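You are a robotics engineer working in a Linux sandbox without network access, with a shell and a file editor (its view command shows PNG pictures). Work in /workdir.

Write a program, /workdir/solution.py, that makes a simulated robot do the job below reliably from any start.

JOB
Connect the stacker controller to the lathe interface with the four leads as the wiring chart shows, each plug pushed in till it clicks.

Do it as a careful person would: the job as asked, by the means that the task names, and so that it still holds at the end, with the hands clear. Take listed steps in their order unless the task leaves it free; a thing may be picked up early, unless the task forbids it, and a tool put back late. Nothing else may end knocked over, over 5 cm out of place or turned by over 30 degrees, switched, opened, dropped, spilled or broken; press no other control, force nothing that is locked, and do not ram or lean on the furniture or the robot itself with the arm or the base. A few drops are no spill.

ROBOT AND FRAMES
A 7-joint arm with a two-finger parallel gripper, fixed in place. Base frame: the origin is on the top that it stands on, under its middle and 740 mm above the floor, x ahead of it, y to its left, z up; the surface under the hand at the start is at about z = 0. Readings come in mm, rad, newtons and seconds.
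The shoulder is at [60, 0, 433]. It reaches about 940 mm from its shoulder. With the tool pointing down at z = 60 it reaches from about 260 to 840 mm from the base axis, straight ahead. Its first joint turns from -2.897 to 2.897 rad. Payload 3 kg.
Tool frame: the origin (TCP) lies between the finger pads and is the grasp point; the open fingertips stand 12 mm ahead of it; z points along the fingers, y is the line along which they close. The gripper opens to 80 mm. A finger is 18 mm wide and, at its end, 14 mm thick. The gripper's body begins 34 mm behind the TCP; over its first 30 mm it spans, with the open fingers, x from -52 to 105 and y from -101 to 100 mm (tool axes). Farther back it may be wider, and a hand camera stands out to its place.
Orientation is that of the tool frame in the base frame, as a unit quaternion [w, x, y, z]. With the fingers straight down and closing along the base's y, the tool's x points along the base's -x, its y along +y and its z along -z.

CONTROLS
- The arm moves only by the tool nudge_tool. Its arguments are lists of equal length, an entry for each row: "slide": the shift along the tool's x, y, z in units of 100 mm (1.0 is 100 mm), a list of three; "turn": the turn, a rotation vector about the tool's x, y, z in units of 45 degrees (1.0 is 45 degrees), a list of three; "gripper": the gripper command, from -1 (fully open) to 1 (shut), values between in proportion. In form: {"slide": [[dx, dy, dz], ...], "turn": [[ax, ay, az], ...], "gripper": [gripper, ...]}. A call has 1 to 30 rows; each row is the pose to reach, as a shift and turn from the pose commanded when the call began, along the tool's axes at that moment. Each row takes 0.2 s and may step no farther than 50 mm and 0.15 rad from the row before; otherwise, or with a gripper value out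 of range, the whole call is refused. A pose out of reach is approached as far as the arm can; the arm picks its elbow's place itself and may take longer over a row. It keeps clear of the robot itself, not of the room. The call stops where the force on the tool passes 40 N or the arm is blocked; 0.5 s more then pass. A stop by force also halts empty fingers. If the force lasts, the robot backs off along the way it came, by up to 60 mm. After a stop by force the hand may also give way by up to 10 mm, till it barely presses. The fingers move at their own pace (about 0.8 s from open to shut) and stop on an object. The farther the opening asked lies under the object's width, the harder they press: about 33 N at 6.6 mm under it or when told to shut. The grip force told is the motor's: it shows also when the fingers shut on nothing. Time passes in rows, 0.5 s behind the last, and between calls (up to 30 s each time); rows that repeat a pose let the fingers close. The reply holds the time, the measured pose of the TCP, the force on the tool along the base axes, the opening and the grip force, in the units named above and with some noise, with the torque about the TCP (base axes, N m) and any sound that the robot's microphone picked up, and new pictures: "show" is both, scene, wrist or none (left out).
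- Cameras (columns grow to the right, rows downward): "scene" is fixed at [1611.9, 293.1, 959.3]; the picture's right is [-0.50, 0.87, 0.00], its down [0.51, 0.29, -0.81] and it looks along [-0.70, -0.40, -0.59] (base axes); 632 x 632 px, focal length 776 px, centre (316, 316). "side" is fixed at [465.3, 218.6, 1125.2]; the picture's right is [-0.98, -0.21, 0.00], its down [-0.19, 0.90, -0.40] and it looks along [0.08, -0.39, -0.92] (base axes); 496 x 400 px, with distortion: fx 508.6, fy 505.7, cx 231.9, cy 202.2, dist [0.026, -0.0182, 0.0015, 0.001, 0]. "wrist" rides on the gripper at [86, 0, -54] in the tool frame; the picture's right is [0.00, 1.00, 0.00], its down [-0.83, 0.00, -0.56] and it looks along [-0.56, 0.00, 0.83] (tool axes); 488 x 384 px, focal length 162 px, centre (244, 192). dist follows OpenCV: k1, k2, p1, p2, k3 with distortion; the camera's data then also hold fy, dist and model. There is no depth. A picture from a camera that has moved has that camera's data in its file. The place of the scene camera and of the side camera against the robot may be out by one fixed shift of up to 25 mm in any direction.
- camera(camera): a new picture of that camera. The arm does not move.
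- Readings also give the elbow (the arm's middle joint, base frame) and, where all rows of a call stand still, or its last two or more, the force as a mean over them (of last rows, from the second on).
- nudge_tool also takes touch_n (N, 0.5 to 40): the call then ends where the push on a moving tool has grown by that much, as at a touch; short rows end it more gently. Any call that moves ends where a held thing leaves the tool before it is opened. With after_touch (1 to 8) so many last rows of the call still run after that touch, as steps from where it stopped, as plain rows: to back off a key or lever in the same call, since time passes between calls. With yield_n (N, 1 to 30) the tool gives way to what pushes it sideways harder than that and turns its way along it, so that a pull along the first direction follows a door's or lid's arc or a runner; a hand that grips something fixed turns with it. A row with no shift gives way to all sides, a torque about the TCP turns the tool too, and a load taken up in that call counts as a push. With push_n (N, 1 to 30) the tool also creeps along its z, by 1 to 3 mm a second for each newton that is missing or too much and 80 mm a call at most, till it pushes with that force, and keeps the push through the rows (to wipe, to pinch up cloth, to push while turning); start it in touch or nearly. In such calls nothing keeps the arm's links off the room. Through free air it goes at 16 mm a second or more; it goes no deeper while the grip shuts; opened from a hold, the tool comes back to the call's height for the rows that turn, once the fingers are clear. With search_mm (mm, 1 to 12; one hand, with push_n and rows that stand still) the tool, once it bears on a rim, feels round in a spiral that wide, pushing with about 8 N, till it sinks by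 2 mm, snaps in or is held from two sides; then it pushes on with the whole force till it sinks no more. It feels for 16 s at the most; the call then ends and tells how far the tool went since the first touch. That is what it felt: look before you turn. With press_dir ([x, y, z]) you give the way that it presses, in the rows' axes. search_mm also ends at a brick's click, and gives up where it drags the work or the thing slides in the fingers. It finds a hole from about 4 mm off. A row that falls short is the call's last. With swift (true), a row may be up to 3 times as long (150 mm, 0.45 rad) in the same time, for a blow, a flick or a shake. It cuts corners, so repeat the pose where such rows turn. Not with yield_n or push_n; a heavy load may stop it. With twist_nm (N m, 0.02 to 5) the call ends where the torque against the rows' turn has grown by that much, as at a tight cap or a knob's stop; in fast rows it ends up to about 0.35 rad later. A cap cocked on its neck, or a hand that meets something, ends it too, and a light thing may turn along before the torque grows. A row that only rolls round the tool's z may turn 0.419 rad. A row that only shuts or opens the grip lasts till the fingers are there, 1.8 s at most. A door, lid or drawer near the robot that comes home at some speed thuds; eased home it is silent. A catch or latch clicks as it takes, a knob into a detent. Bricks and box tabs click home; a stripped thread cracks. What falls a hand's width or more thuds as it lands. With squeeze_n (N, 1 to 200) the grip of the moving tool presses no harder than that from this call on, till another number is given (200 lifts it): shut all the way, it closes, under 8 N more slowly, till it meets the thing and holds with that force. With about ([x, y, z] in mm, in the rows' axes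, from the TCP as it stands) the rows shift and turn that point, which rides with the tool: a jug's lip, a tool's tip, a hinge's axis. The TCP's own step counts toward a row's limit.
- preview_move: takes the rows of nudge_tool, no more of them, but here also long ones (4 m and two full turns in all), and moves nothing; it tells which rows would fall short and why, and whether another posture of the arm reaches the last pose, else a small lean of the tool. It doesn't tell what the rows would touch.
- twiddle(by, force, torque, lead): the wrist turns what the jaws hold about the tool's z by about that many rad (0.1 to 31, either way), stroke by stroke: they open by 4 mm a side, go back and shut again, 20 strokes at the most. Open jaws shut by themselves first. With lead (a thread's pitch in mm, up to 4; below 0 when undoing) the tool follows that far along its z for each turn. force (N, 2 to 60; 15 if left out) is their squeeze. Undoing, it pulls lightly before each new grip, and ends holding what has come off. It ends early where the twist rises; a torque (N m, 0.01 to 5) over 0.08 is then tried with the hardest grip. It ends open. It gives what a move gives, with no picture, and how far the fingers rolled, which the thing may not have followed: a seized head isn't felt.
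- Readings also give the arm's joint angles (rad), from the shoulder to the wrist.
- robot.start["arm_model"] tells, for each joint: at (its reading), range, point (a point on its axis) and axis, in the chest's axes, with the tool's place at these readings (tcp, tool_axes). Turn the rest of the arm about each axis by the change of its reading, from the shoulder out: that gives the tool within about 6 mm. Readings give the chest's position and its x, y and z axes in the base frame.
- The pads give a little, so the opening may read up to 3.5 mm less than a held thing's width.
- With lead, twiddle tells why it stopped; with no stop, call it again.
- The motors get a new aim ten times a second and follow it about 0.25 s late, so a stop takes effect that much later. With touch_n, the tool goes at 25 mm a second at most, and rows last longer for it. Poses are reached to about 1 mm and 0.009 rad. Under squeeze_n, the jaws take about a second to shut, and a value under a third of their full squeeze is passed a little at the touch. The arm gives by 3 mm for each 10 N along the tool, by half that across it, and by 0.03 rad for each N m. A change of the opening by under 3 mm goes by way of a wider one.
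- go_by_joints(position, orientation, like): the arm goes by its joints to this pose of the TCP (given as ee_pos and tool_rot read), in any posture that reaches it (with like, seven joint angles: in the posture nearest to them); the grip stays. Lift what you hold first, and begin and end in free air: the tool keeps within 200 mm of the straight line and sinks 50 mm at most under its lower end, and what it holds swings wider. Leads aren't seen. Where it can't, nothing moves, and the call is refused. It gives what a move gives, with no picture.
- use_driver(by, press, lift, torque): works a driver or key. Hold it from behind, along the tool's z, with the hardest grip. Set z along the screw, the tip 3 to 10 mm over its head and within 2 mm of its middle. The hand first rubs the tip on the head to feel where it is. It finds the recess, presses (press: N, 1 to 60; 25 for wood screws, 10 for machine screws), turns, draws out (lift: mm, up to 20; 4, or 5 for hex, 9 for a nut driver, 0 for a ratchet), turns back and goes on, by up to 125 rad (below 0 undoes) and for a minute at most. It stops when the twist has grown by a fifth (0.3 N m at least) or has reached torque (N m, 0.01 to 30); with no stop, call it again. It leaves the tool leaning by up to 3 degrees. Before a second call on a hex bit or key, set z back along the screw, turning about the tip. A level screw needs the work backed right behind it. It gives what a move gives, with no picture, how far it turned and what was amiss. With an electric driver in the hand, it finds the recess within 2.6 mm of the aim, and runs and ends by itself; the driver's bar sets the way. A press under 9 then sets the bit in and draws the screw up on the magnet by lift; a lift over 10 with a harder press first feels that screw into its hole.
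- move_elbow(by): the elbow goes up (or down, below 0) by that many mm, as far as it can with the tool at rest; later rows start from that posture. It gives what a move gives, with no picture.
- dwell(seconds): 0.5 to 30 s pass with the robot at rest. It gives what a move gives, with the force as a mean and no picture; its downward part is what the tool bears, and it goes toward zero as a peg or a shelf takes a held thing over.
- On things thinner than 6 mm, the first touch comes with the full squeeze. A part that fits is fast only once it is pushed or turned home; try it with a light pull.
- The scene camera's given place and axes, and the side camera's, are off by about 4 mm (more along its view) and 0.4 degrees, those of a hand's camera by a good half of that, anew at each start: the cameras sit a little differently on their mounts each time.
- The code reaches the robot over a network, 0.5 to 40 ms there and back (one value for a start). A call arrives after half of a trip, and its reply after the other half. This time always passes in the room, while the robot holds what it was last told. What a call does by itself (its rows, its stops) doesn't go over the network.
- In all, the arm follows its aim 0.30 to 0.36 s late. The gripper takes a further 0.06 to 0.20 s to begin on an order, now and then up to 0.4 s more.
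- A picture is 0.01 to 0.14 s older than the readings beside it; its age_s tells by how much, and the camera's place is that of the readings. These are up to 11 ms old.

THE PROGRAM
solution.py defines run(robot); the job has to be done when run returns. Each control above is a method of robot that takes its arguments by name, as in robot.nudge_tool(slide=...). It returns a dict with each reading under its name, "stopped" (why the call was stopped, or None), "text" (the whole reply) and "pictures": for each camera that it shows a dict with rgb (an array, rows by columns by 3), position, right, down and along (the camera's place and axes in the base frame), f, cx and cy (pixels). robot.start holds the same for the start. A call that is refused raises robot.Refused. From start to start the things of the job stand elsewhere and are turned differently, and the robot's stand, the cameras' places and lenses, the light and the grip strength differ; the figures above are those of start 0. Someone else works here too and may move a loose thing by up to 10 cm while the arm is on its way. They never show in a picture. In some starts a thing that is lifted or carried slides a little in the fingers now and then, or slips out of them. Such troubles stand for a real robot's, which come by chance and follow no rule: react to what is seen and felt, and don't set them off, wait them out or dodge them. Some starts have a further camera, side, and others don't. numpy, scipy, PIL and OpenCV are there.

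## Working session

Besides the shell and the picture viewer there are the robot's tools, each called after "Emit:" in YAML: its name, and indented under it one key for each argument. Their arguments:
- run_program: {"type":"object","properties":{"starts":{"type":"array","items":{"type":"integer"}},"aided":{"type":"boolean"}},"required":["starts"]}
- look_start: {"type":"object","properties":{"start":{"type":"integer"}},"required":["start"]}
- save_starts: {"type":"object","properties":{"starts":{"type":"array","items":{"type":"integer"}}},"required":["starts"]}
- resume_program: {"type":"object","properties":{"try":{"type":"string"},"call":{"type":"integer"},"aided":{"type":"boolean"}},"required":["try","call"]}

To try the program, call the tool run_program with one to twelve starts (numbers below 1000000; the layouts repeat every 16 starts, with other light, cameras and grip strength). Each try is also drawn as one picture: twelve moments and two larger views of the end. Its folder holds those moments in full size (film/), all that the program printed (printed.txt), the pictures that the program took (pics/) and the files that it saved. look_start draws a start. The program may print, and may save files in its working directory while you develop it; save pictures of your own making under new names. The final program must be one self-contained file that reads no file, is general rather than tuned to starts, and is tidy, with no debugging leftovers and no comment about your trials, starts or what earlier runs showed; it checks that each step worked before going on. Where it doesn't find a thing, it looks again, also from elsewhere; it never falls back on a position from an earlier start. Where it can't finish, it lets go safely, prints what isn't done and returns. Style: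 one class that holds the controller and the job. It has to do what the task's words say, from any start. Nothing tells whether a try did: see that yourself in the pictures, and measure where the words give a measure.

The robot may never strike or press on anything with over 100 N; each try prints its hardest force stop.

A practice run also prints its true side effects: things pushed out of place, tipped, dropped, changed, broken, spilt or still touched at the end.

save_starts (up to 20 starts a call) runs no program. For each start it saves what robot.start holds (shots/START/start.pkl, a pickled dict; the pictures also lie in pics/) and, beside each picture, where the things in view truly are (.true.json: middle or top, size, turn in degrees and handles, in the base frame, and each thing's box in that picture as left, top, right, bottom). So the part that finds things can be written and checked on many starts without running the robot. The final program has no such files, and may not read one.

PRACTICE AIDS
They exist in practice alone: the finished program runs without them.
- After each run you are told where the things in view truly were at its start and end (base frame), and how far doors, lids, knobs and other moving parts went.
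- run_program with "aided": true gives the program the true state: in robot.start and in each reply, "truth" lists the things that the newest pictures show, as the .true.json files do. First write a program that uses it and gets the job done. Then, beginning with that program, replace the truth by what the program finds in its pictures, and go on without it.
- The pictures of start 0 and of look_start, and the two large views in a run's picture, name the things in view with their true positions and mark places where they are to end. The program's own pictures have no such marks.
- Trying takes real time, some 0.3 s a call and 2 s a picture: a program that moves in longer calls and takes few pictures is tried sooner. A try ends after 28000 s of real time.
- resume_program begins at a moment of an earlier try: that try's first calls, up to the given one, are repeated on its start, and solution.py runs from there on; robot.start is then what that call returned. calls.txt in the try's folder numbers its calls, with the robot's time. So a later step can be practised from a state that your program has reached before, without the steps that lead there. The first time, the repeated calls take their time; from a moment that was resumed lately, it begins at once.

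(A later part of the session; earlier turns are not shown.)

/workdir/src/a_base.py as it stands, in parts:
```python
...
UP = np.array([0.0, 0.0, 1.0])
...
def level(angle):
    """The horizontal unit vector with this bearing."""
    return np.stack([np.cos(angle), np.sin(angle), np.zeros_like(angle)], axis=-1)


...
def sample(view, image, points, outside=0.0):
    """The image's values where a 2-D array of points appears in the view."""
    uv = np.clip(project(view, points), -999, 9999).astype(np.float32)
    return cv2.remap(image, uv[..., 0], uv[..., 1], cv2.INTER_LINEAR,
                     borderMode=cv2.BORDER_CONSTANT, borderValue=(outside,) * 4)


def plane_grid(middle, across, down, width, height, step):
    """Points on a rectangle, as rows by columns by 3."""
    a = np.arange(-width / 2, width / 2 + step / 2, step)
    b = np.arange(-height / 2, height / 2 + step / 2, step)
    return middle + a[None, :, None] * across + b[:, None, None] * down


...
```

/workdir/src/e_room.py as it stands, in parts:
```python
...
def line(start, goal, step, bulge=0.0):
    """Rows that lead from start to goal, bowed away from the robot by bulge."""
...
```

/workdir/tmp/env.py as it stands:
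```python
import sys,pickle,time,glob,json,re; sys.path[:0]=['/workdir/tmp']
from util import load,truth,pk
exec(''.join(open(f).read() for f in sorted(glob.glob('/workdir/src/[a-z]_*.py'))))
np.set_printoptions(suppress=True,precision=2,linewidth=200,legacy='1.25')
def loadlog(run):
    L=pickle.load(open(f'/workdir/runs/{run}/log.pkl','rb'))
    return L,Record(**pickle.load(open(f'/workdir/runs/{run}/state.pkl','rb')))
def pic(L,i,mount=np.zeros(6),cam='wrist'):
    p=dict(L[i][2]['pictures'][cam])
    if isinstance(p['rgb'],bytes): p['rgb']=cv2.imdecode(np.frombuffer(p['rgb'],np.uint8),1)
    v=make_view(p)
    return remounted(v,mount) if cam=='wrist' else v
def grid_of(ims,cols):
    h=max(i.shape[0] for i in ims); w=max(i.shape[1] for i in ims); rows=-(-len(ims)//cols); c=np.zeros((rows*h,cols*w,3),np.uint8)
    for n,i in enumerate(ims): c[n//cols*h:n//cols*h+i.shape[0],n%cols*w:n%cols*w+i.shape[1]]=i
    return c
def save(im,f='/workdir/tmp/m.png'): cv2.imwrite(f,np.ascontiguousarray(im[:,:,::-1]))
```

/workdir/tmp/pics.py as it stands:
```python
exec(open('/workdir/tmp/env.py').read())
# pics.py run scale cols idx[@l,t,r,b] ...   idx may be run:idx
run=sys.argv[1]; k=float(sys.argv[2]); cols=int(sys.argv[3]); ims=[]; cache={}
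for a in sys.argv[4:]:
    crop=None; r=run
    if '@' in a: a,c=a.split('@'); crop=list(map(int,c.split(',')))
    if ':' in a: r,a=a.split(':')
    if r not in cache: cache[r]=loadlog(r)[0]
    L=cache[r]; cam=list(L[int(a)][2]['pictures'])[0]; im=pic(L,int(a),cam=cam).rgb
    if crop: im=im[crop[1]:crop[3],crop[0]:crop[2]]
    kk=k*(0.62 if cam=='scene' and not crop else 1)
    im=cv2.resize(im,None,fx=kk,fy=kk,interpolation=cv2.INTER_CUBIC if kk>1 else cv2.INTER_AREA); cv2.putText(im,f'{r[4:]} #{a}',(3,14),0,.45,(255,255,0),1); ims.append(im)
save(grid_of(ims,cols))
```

View /workdir/tmp/m.png

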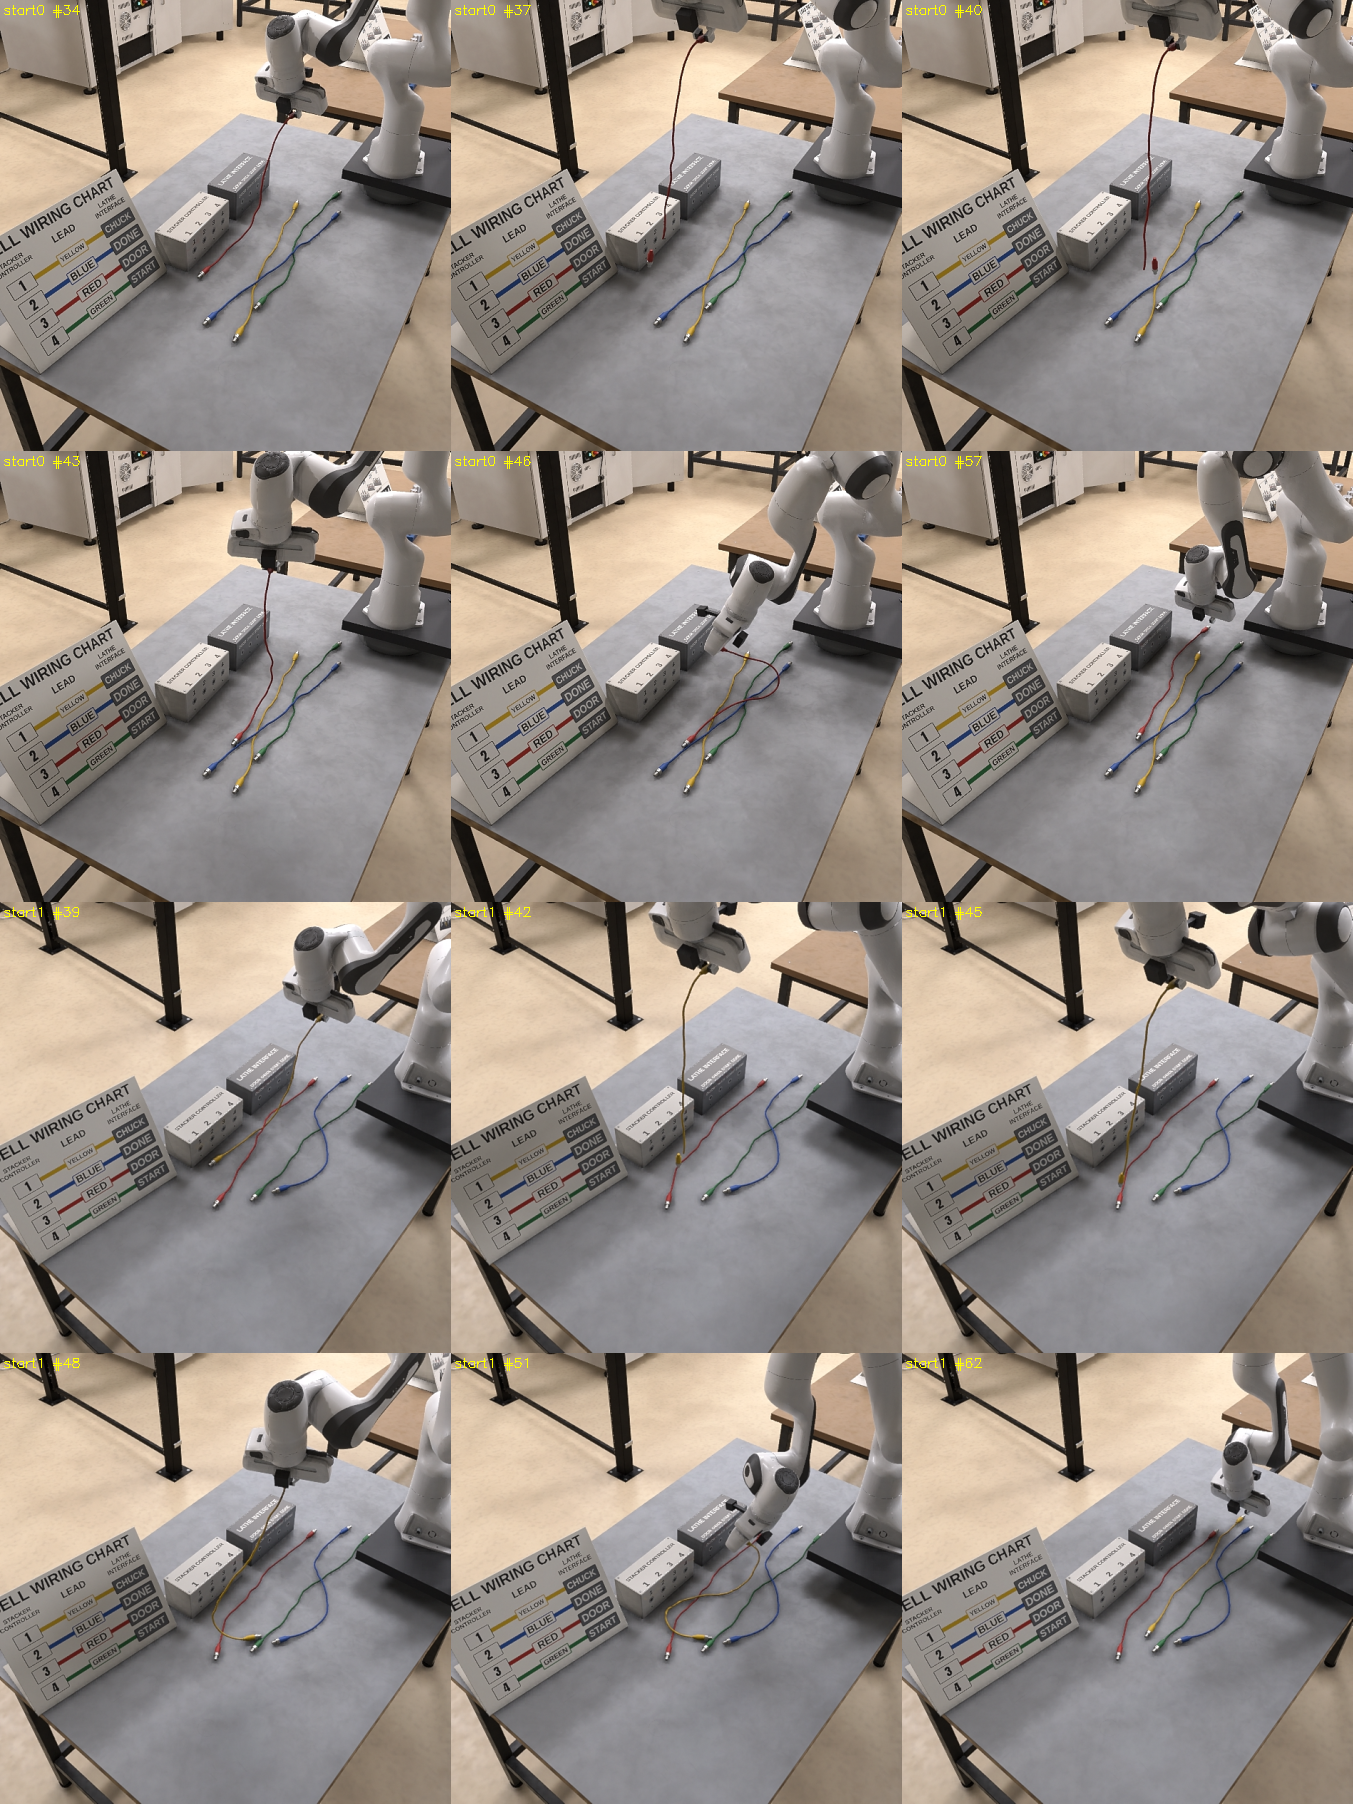

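```bash
cd /workdir && python3 tmp/pics.py 012_start1 3 3 31@164,120,324,290 37@164,120,324,290 55@164,120,324,290 012_start0:26@164,120,324,290 012_start0:32@164,120,324,290 012_start0:50@164,120,324,290; grep -n "fit_plug\|HELD\|depth_in\|^!" runs/012_start1/log.txt runs/012_start0/log.txt | cut -c1-200; sed -n '/> insert/,/> recover/p' runs/012_start1/log.txt | head -20 | cut -c1-220
```

```text
runs/012_start1/log.txt:45:= fit_plug {rear=[311.6  45.1  -4.2] axis=<-89.5,19.9> score=0.97} (0.3s)
runs/012_start1/log.txt:52:= fit_plug {rear=[311.2  45.   -4.1] axis=<-86.7,19.3> score=0.80} (0.1s)
runs/012_start1/log.txt:53:  HELD tip [30.93, 2.16, -2.08] rear [-19.0, -0.44, -19.68]
runs/012_start1/log.txt:76:= fit_plug None (0.1s)
runs/012_start1/log.txt:77:! insert the yellow plug does not sit right in the fingers
runs/012_start1/log.txt:103:= fit_plug {rear=[256.6 559.2   4.2] axis=<98.7,3.4> score=1.00} (0.1s)
runs/012_start1/log.txt:110:= fit_plug {rear=[258.  556.8   0.5] axis=<98.8,3.0> score=1.00} (0.1s)
runs/012_start1/log.txt:111:  HELD tip [29.85, -1.3, -11.76] rear [-23.07, -1.35, -14.81]
runs/012_start1/log.txt:117:= fit_plug {rear=[328.  610.6  48. ] axis=<0.3,-0.4> score=1.00} (0.1s)
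runs/012_start1/log.txt:118:  HELD tip [30.6, -0.22, -13.36] rear [-22.33, -0.58, -16.12]
runs/012_start1/log.txt:123:= depth_in -3.02 (0.0s)
runs/012_start1/log.txt:124:! insert the plug did not enter its socket
runs/012_start1/log.txt:125:! connect the plug did not enter its socket
runs/012_start0/log.txt:40:= fit_plug {rear=[ 136.8 -267.2   -6.5] axis=<175.5,22.4> score=0.94} (0.3s)
runs/012_start0/log.txt:47:= fit_plug {rear=[ 139.4 -264.5   -9.7] axis=<178.0,22.0> score=0.76} (0.1s)
runs/012_start0/log.txt:48:  HELD tip [28.5, 0.3, -5.44] rear [-20.65, -2.0, -25.13]
runs/012_start0/log.txt:71:= fit_plug None (0.0s)
runs/012_start0/log.txt:72:! insert the red plug does not sit right in the fingers
runs/012_start0/log.txt:83:! see_leads no clear way to where the hand has to go
> insert [{colour=yellow side=lathe hole=[401.2 289.9  50. ] facing=-3.14 seated=False}]
   #53 nudge 2  t 94.5 [300.4, 289.5, 100.2] F [0.5, -0.3, 0.0] w 12.9 j [ 0.4  0.4  0.4  2.6 -1.9  0.4 -0.5]  
   #54 nudge 7  t 96.6 [351.5, 288.5, 61.5] F [0.6, 0.0, 0.4] w 12.9 j [ 0.3  0.6  0.3  2.4 -1.3  0.2 -1.2]  
   #55 camera pic 55
= fit_plug None (0.1s)
! insert the yellow plug does not sit right in the fingers
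> recover []
> insert [{colour=yellow side=stacker hole=[401.2 610.   50. ] facing=-3.14 seated=False}]
   #81 nudge 5  t 138.2 [254.5, 567.3, 55.6] F [0.2, 0.3, 0.0] w 12.6 j [ 0.6  1.   0.4  1.9 -1.3  0.1 -2.8]  
   #82 nudge 20  t 142.9 [351.2, 611.1, 62.8] F [0.0, 0.0, -0.1] w 12.6 j [ 1.   1.   0.1  1.6 -0.8  0.5 -1.3]  
   #83 camera pic 83
= fit_plug {rear=[328.  610.6  48. ] axis=<0.3,-0.4> score=1.00} (0.1s)
  HELD tip [30.6, -0.22, -13.36] rear [-22.33, -0.58, -16.12]
   #84 nudge 3  t 144.3 [368.3, 610.5, 65.6] F [-0.2, -0.5, 0.6] w 12.6 j [ 1.   1.   0.1  1.6 -0.8  0.6 -1.4]  
   #85 nudge 2  t 145.4 [366.8, 610.7, 65.4] F [0.7, 0.4, 0.1] w 12.6 j [ 1.   1.   0.1  1.6 -0.8  0.6 -1.4]  
   #86 nudge 2  t 146.5 [366.5, 609.1, 65.2] F [0.7, 0.0, -0.1] w 12.6 j [ 1.   1.   0.1  1.6 -0.8  0.6 -1.4]  
   #87 nudge 8  t 148.8 [368.5, 610.4, 64.1] F [-16.0, -2.9, 2.6] w 12.6 j [ 1.   1.   0.1  1.6 -0.8  0.6 -1.4]  
= depth_in -3.02 (0.0s)
! insert the plug did not enter its socket
! connect the plug did not enter its socket
```

View /workdir/tmp/m.png

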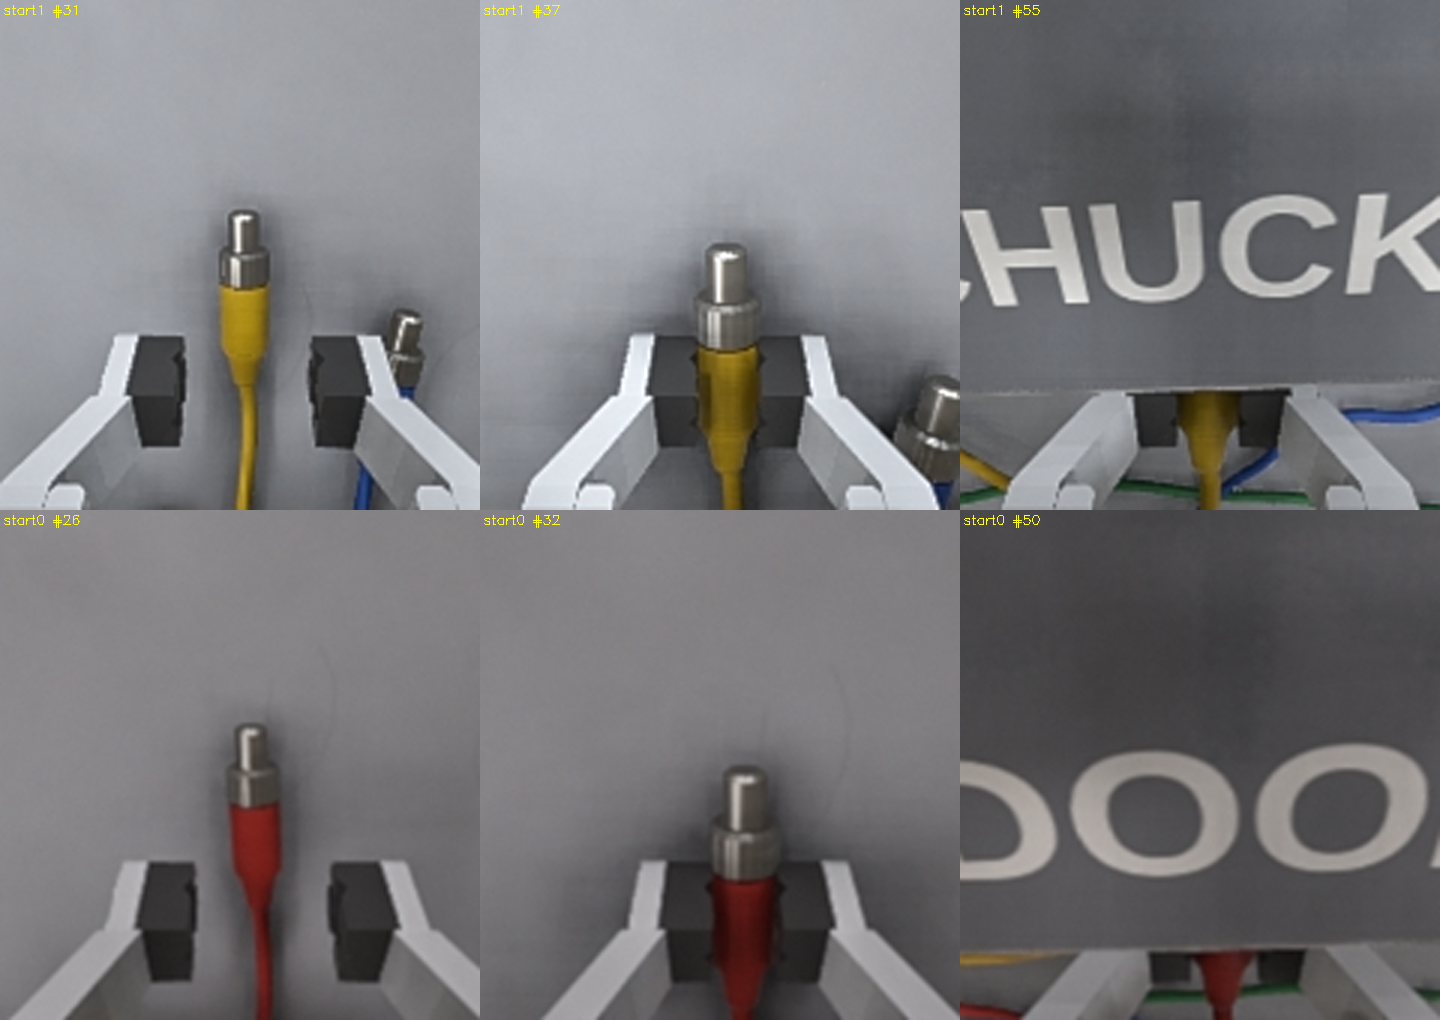

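```bash
cd /workdir && cat > tmp/t_shape.py <<'E'
exec(open('/workdir/tmp/env.py').read())
ims=[]
for run,ids,col,rear,ang in (('012_start1',(29,31,37),'yellow',(311.6,45.1),-89.5),('012_start0',(24,26,32),'red',(136.8,-267.2),175.5),('012_start1',(72,74,80),'yellow',(256.6,559.2),98.7)):
    L,S=loadlog(run); ax=level(np.radians(ang)); sd=np.cross(UP,ax)
    for i in ids:
        v=pic(L,i,S.mount); p=np.r_[rear,7]
        g=plane_grid(p+22*ax,sd,-ax,30,80,0.125)
        im=sample(v,v.rgb,g).copy()
        for s in (0,10,32,41,53): cv2.line(im,(0,int((62-s)*8)),(40,int((62-s)*8)),(255,255,255),1)
        for a in (-7,7): cv2.line(im,(int((15+a)*8),0),(int((15+a)*8),60),(255,255,255),1)
        loc=(v.place-p); cv2.putText(im,'%.0f %.0f'%(loc@ax,loc[2]),(3,630),0,.45,(255,255,0),1)
        ims.append(im[::1,::1])
save(cv2.resize(grid_of(ims,9),None,fx=.7,fy=.7))
E
python3 tmp/t_shape.py
```

```text
(no output)
```

View /workdir/tmp/m.png

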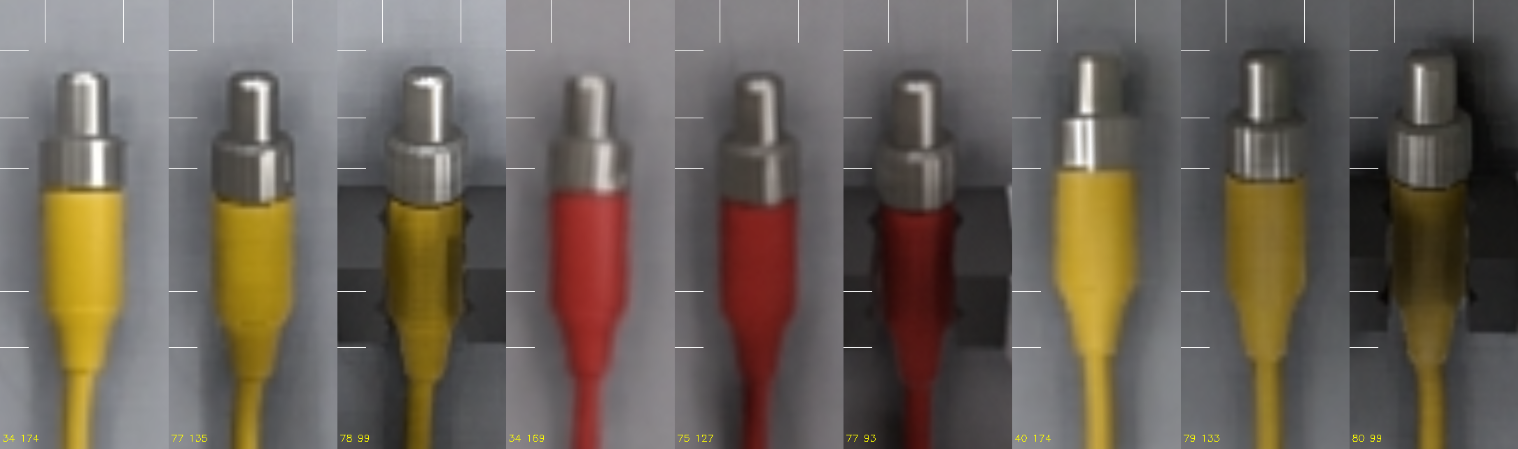

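```bash
cd /workdir && cut -c1-330 runs/011_start9/log.txt | head -22; grep -h "find_socket_rows" runs/011_*/log.txt runs/010_start[2-6]/log.txt | sed 's/pitch=50.00//g' | cut -c1-200; python3 tmp/pics.py 011_start9 1 2 $(grep -o "camera pic [0-9]*" runs/011_start9/log.txt | head -2 | awk '{print $3}')
```

```text
= find_work_area {middle=[ 450.5 -198.5    0. ] along=<-0.3,0.0>} (0.3s)
= find_chart {score=0.96 facing=1.64 foot=[ 900.5 -481.5    0. ]} (1.5s)
   #1 nudge 1  t 3.3 [510.1, 23.1, 313.5] F [-0.1, 0.8, 0.0] w 28.6 j [ 0.  -0.1  0.   2.5  0.   0.7  0. ]  
   #2 go_by 0 {'like': [0.8, 0.4, -0.6, 2.8, 2.0, -0.4, -3.4]} t 8.7 [320.7, -147.7, 200.1] F [0.9, -0.3, -0.8] w 28.6 j [ 0.7  0.4 -0.5  2.8  1.9 -0.4 -3.3]  
   #3 nudge 2  t 9.8 [321.4, -148.6, 199.9] F [-0.1, 0.1, -0.4] w 28.6 j [ 0.7  0.4 -0.5  2.8  1.9 -0.4 -3.3]  
   #4 camera pic 4
   #5 nudge 1  t 10.8 [320.4, -149.2, 199.9] F [0.7, -0.3, -0.1] w 28.6 j [ 0.7  0.4 -0.5  2.8  1.9 -0.4 -3.3]  
   #6 go_by 0 {'like': [-0.4, 0.5, 0.3, 2.0, -1.1, 0.9, -0.9]} t 15.7 [630.8, -149.3, 200.0] F [0.4, 0.8, -1.0] w 28.6 j [-0.4  0.5  0.3  2.  -1.1  0.8 -0.9]  
   #7 nudge 2  t 16.8 [630.8, -149.2, 199.7] F [0.3, -0.3, 0.0] w 28.6 j [-0.4  0.5  0.3  2.  -1.1  0.8 -0.9]  
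   #8 camera pic 8
= find_socket_rows [{middle=[ 546.7 -473.4   50. ] facing=1.57 pitch=50.00 score=0.50}, {middle=[ 269.7 -353.6   50. ] facing=1.57 pitch=50.00 score=0.50}] (1.6s)
   #9 nudge 17  t 22.5 [438.1, -237.2, 162.9] F [0.6, 0.0, -0.1] w 28.6 j [-0.7  0.3  0.1  2.4 -0.3  0.7 -0.2]  
   #10 nudge 16  t 26.4 [269.0, -315.1, 130.5] F [0.9, -0.4, -0.2] w 28.6 j [-0.9  0.3 -0.   2.8  0.2  0.1  0.4]  
   #11 camera pic 11
   #12 nudge 11  t 29.3 [548.4, -433.9, 129.0] F [0.2, 0.2, 0.1] w 28.6 j [-0.6  0.8 -0.1  1.8  0.1  0.6  0.8]  
   #13 camera pic 13
   #14 nudge 18  t 33.7 [547.1, -382.0, 129.6] F [-0.4, 0.0, 0.7] w 28.6 j [-0.6  0.8  0.1  1.6 -0.4  1.1 -0.5]  
   #15 nudge 18  t 37.4 [547.6, -343.9, 111.9] F [-0.2, 0.3, -0.8] w 28.6 j [-0.4  0.7 -0.1  2.  -1.6  0.7 -0.6]  stopped in row 16: the force on the tool passed its limit at 40 N (the
Traceback (most recent call last):
  File "solution.py", line 1271, in run
    try: main(w)
         ~~~~^^^
= find_socket_rows [{middle=[ 312.6 -350.4   50. ] facing=1.56  score=0.50}, {middle=[ 581.1 -350.7   50. ] facing=1.56  score=0.50}] (1.7s)
= find_socket_rows [{middle=[398.3 533.9  50. ] facing=-3.17  score=0.50}, {middle=[398.  270.7  50. ] facing=-3.14  score=0.35}] (1.5s)
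= find_socket_rows [{middle=[ 114.3 -401.7   50. ] facing=0.77  score=0.50}, {middle=[ 303.2 -592.9   50. ] facing=0.77  score=0.50}] (1.6s)
= find_socket_rows [{middle=[ 685.5 -201.7   50. ] facing=1.53  score=0.50}, {middle=[ 413.9 -202.3   50. ] facing=1.57  score=0.43}] (1.7s)
= find_socket_rows [{middle=[ 584.2 -350.6   50. ] facing=1.56  score=0.50}, {middle=[ 314.6 -350.6   50. ] facing=1.56  score=0.50}] (1.6s)
= find_socket_rows [{middle=[ 588.8 -351.4   50. ] facing=1.56  score=0.41}, {middle=[ 316.2 -351.8   50. ] facing=1.56  score=0.25}] (1.6s)
= find_socket_rows [{middle=[661.4 168.1  50. ] facing=2.34  score=0.50}, {middle=[470.5 -24.1  50. ] facing=2.34  score=0.48}] (1.7s)
= find_socket_rows [{middle=[626.2 202.5  50. ] facing=2.35  score=0.47}, {middle=[435.5  10.1  50. ] facing=2.35  score=0.33}] (1.8s)
= find_socket_rows [{middle=[ 538.5 -254.1   50. ] facing=1.56  score=0.50}, {middle=[ 268.3 -253.4   50. ] facing=1.56  score=0.50}] (1.7s)
= find_socket_rows [{middle=[ 538.1 -354.7   50. ] facing=1.57  score=0.50}, {middle=[ 268.1 -353.1   50. ] facing=1.57  score=0.33}] (1.7s)
= find_socket_rows [{middle=[ 546.7 -473.4   50. ] facing=1.57  score=0.50}, {middle=[ 269.7 -353.6   50. ] facing=1.57  score=0.50}] (1.6s)
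= find_socket_rows [{middle=[ 488.9 -400.2   50. ] facing=1.55  score=0.50}, {middle=[ 217.1 -398.7   50. ] facing=1.55  score=0.26}] (1.6s)
= find_socket_rows [{middle=[ 536.1 -348.4   50. ] facing=1.55  score=0.50}, {middle=[ 264.2 -348.5   50. ] facing=1.55  score=0.32}] (1.6s)
= find_socket_rows [{middle=[ 486.6 -399.7   50. ] facing=1.56  score=0.50}, {middle=[ 216.8 -399.2   50. ] facing=1.56  score=0.37}] (1.6s)
= find_socket_rows [{middle=[ 586.3 -299.1   50. ] facing=1.54  score=0.50}, {middle=[ 315.5 -298.    50. ] facing=1.54  score=0.38}] (1.7s)
= find_socket_rows [{middle=[ 585.8 -251.5   50. ] facing=1.54  score=0.50}, {middle=[ 314.2 -252.3   50. ] facing=1.58  score=0.50}] (1.6s)
```

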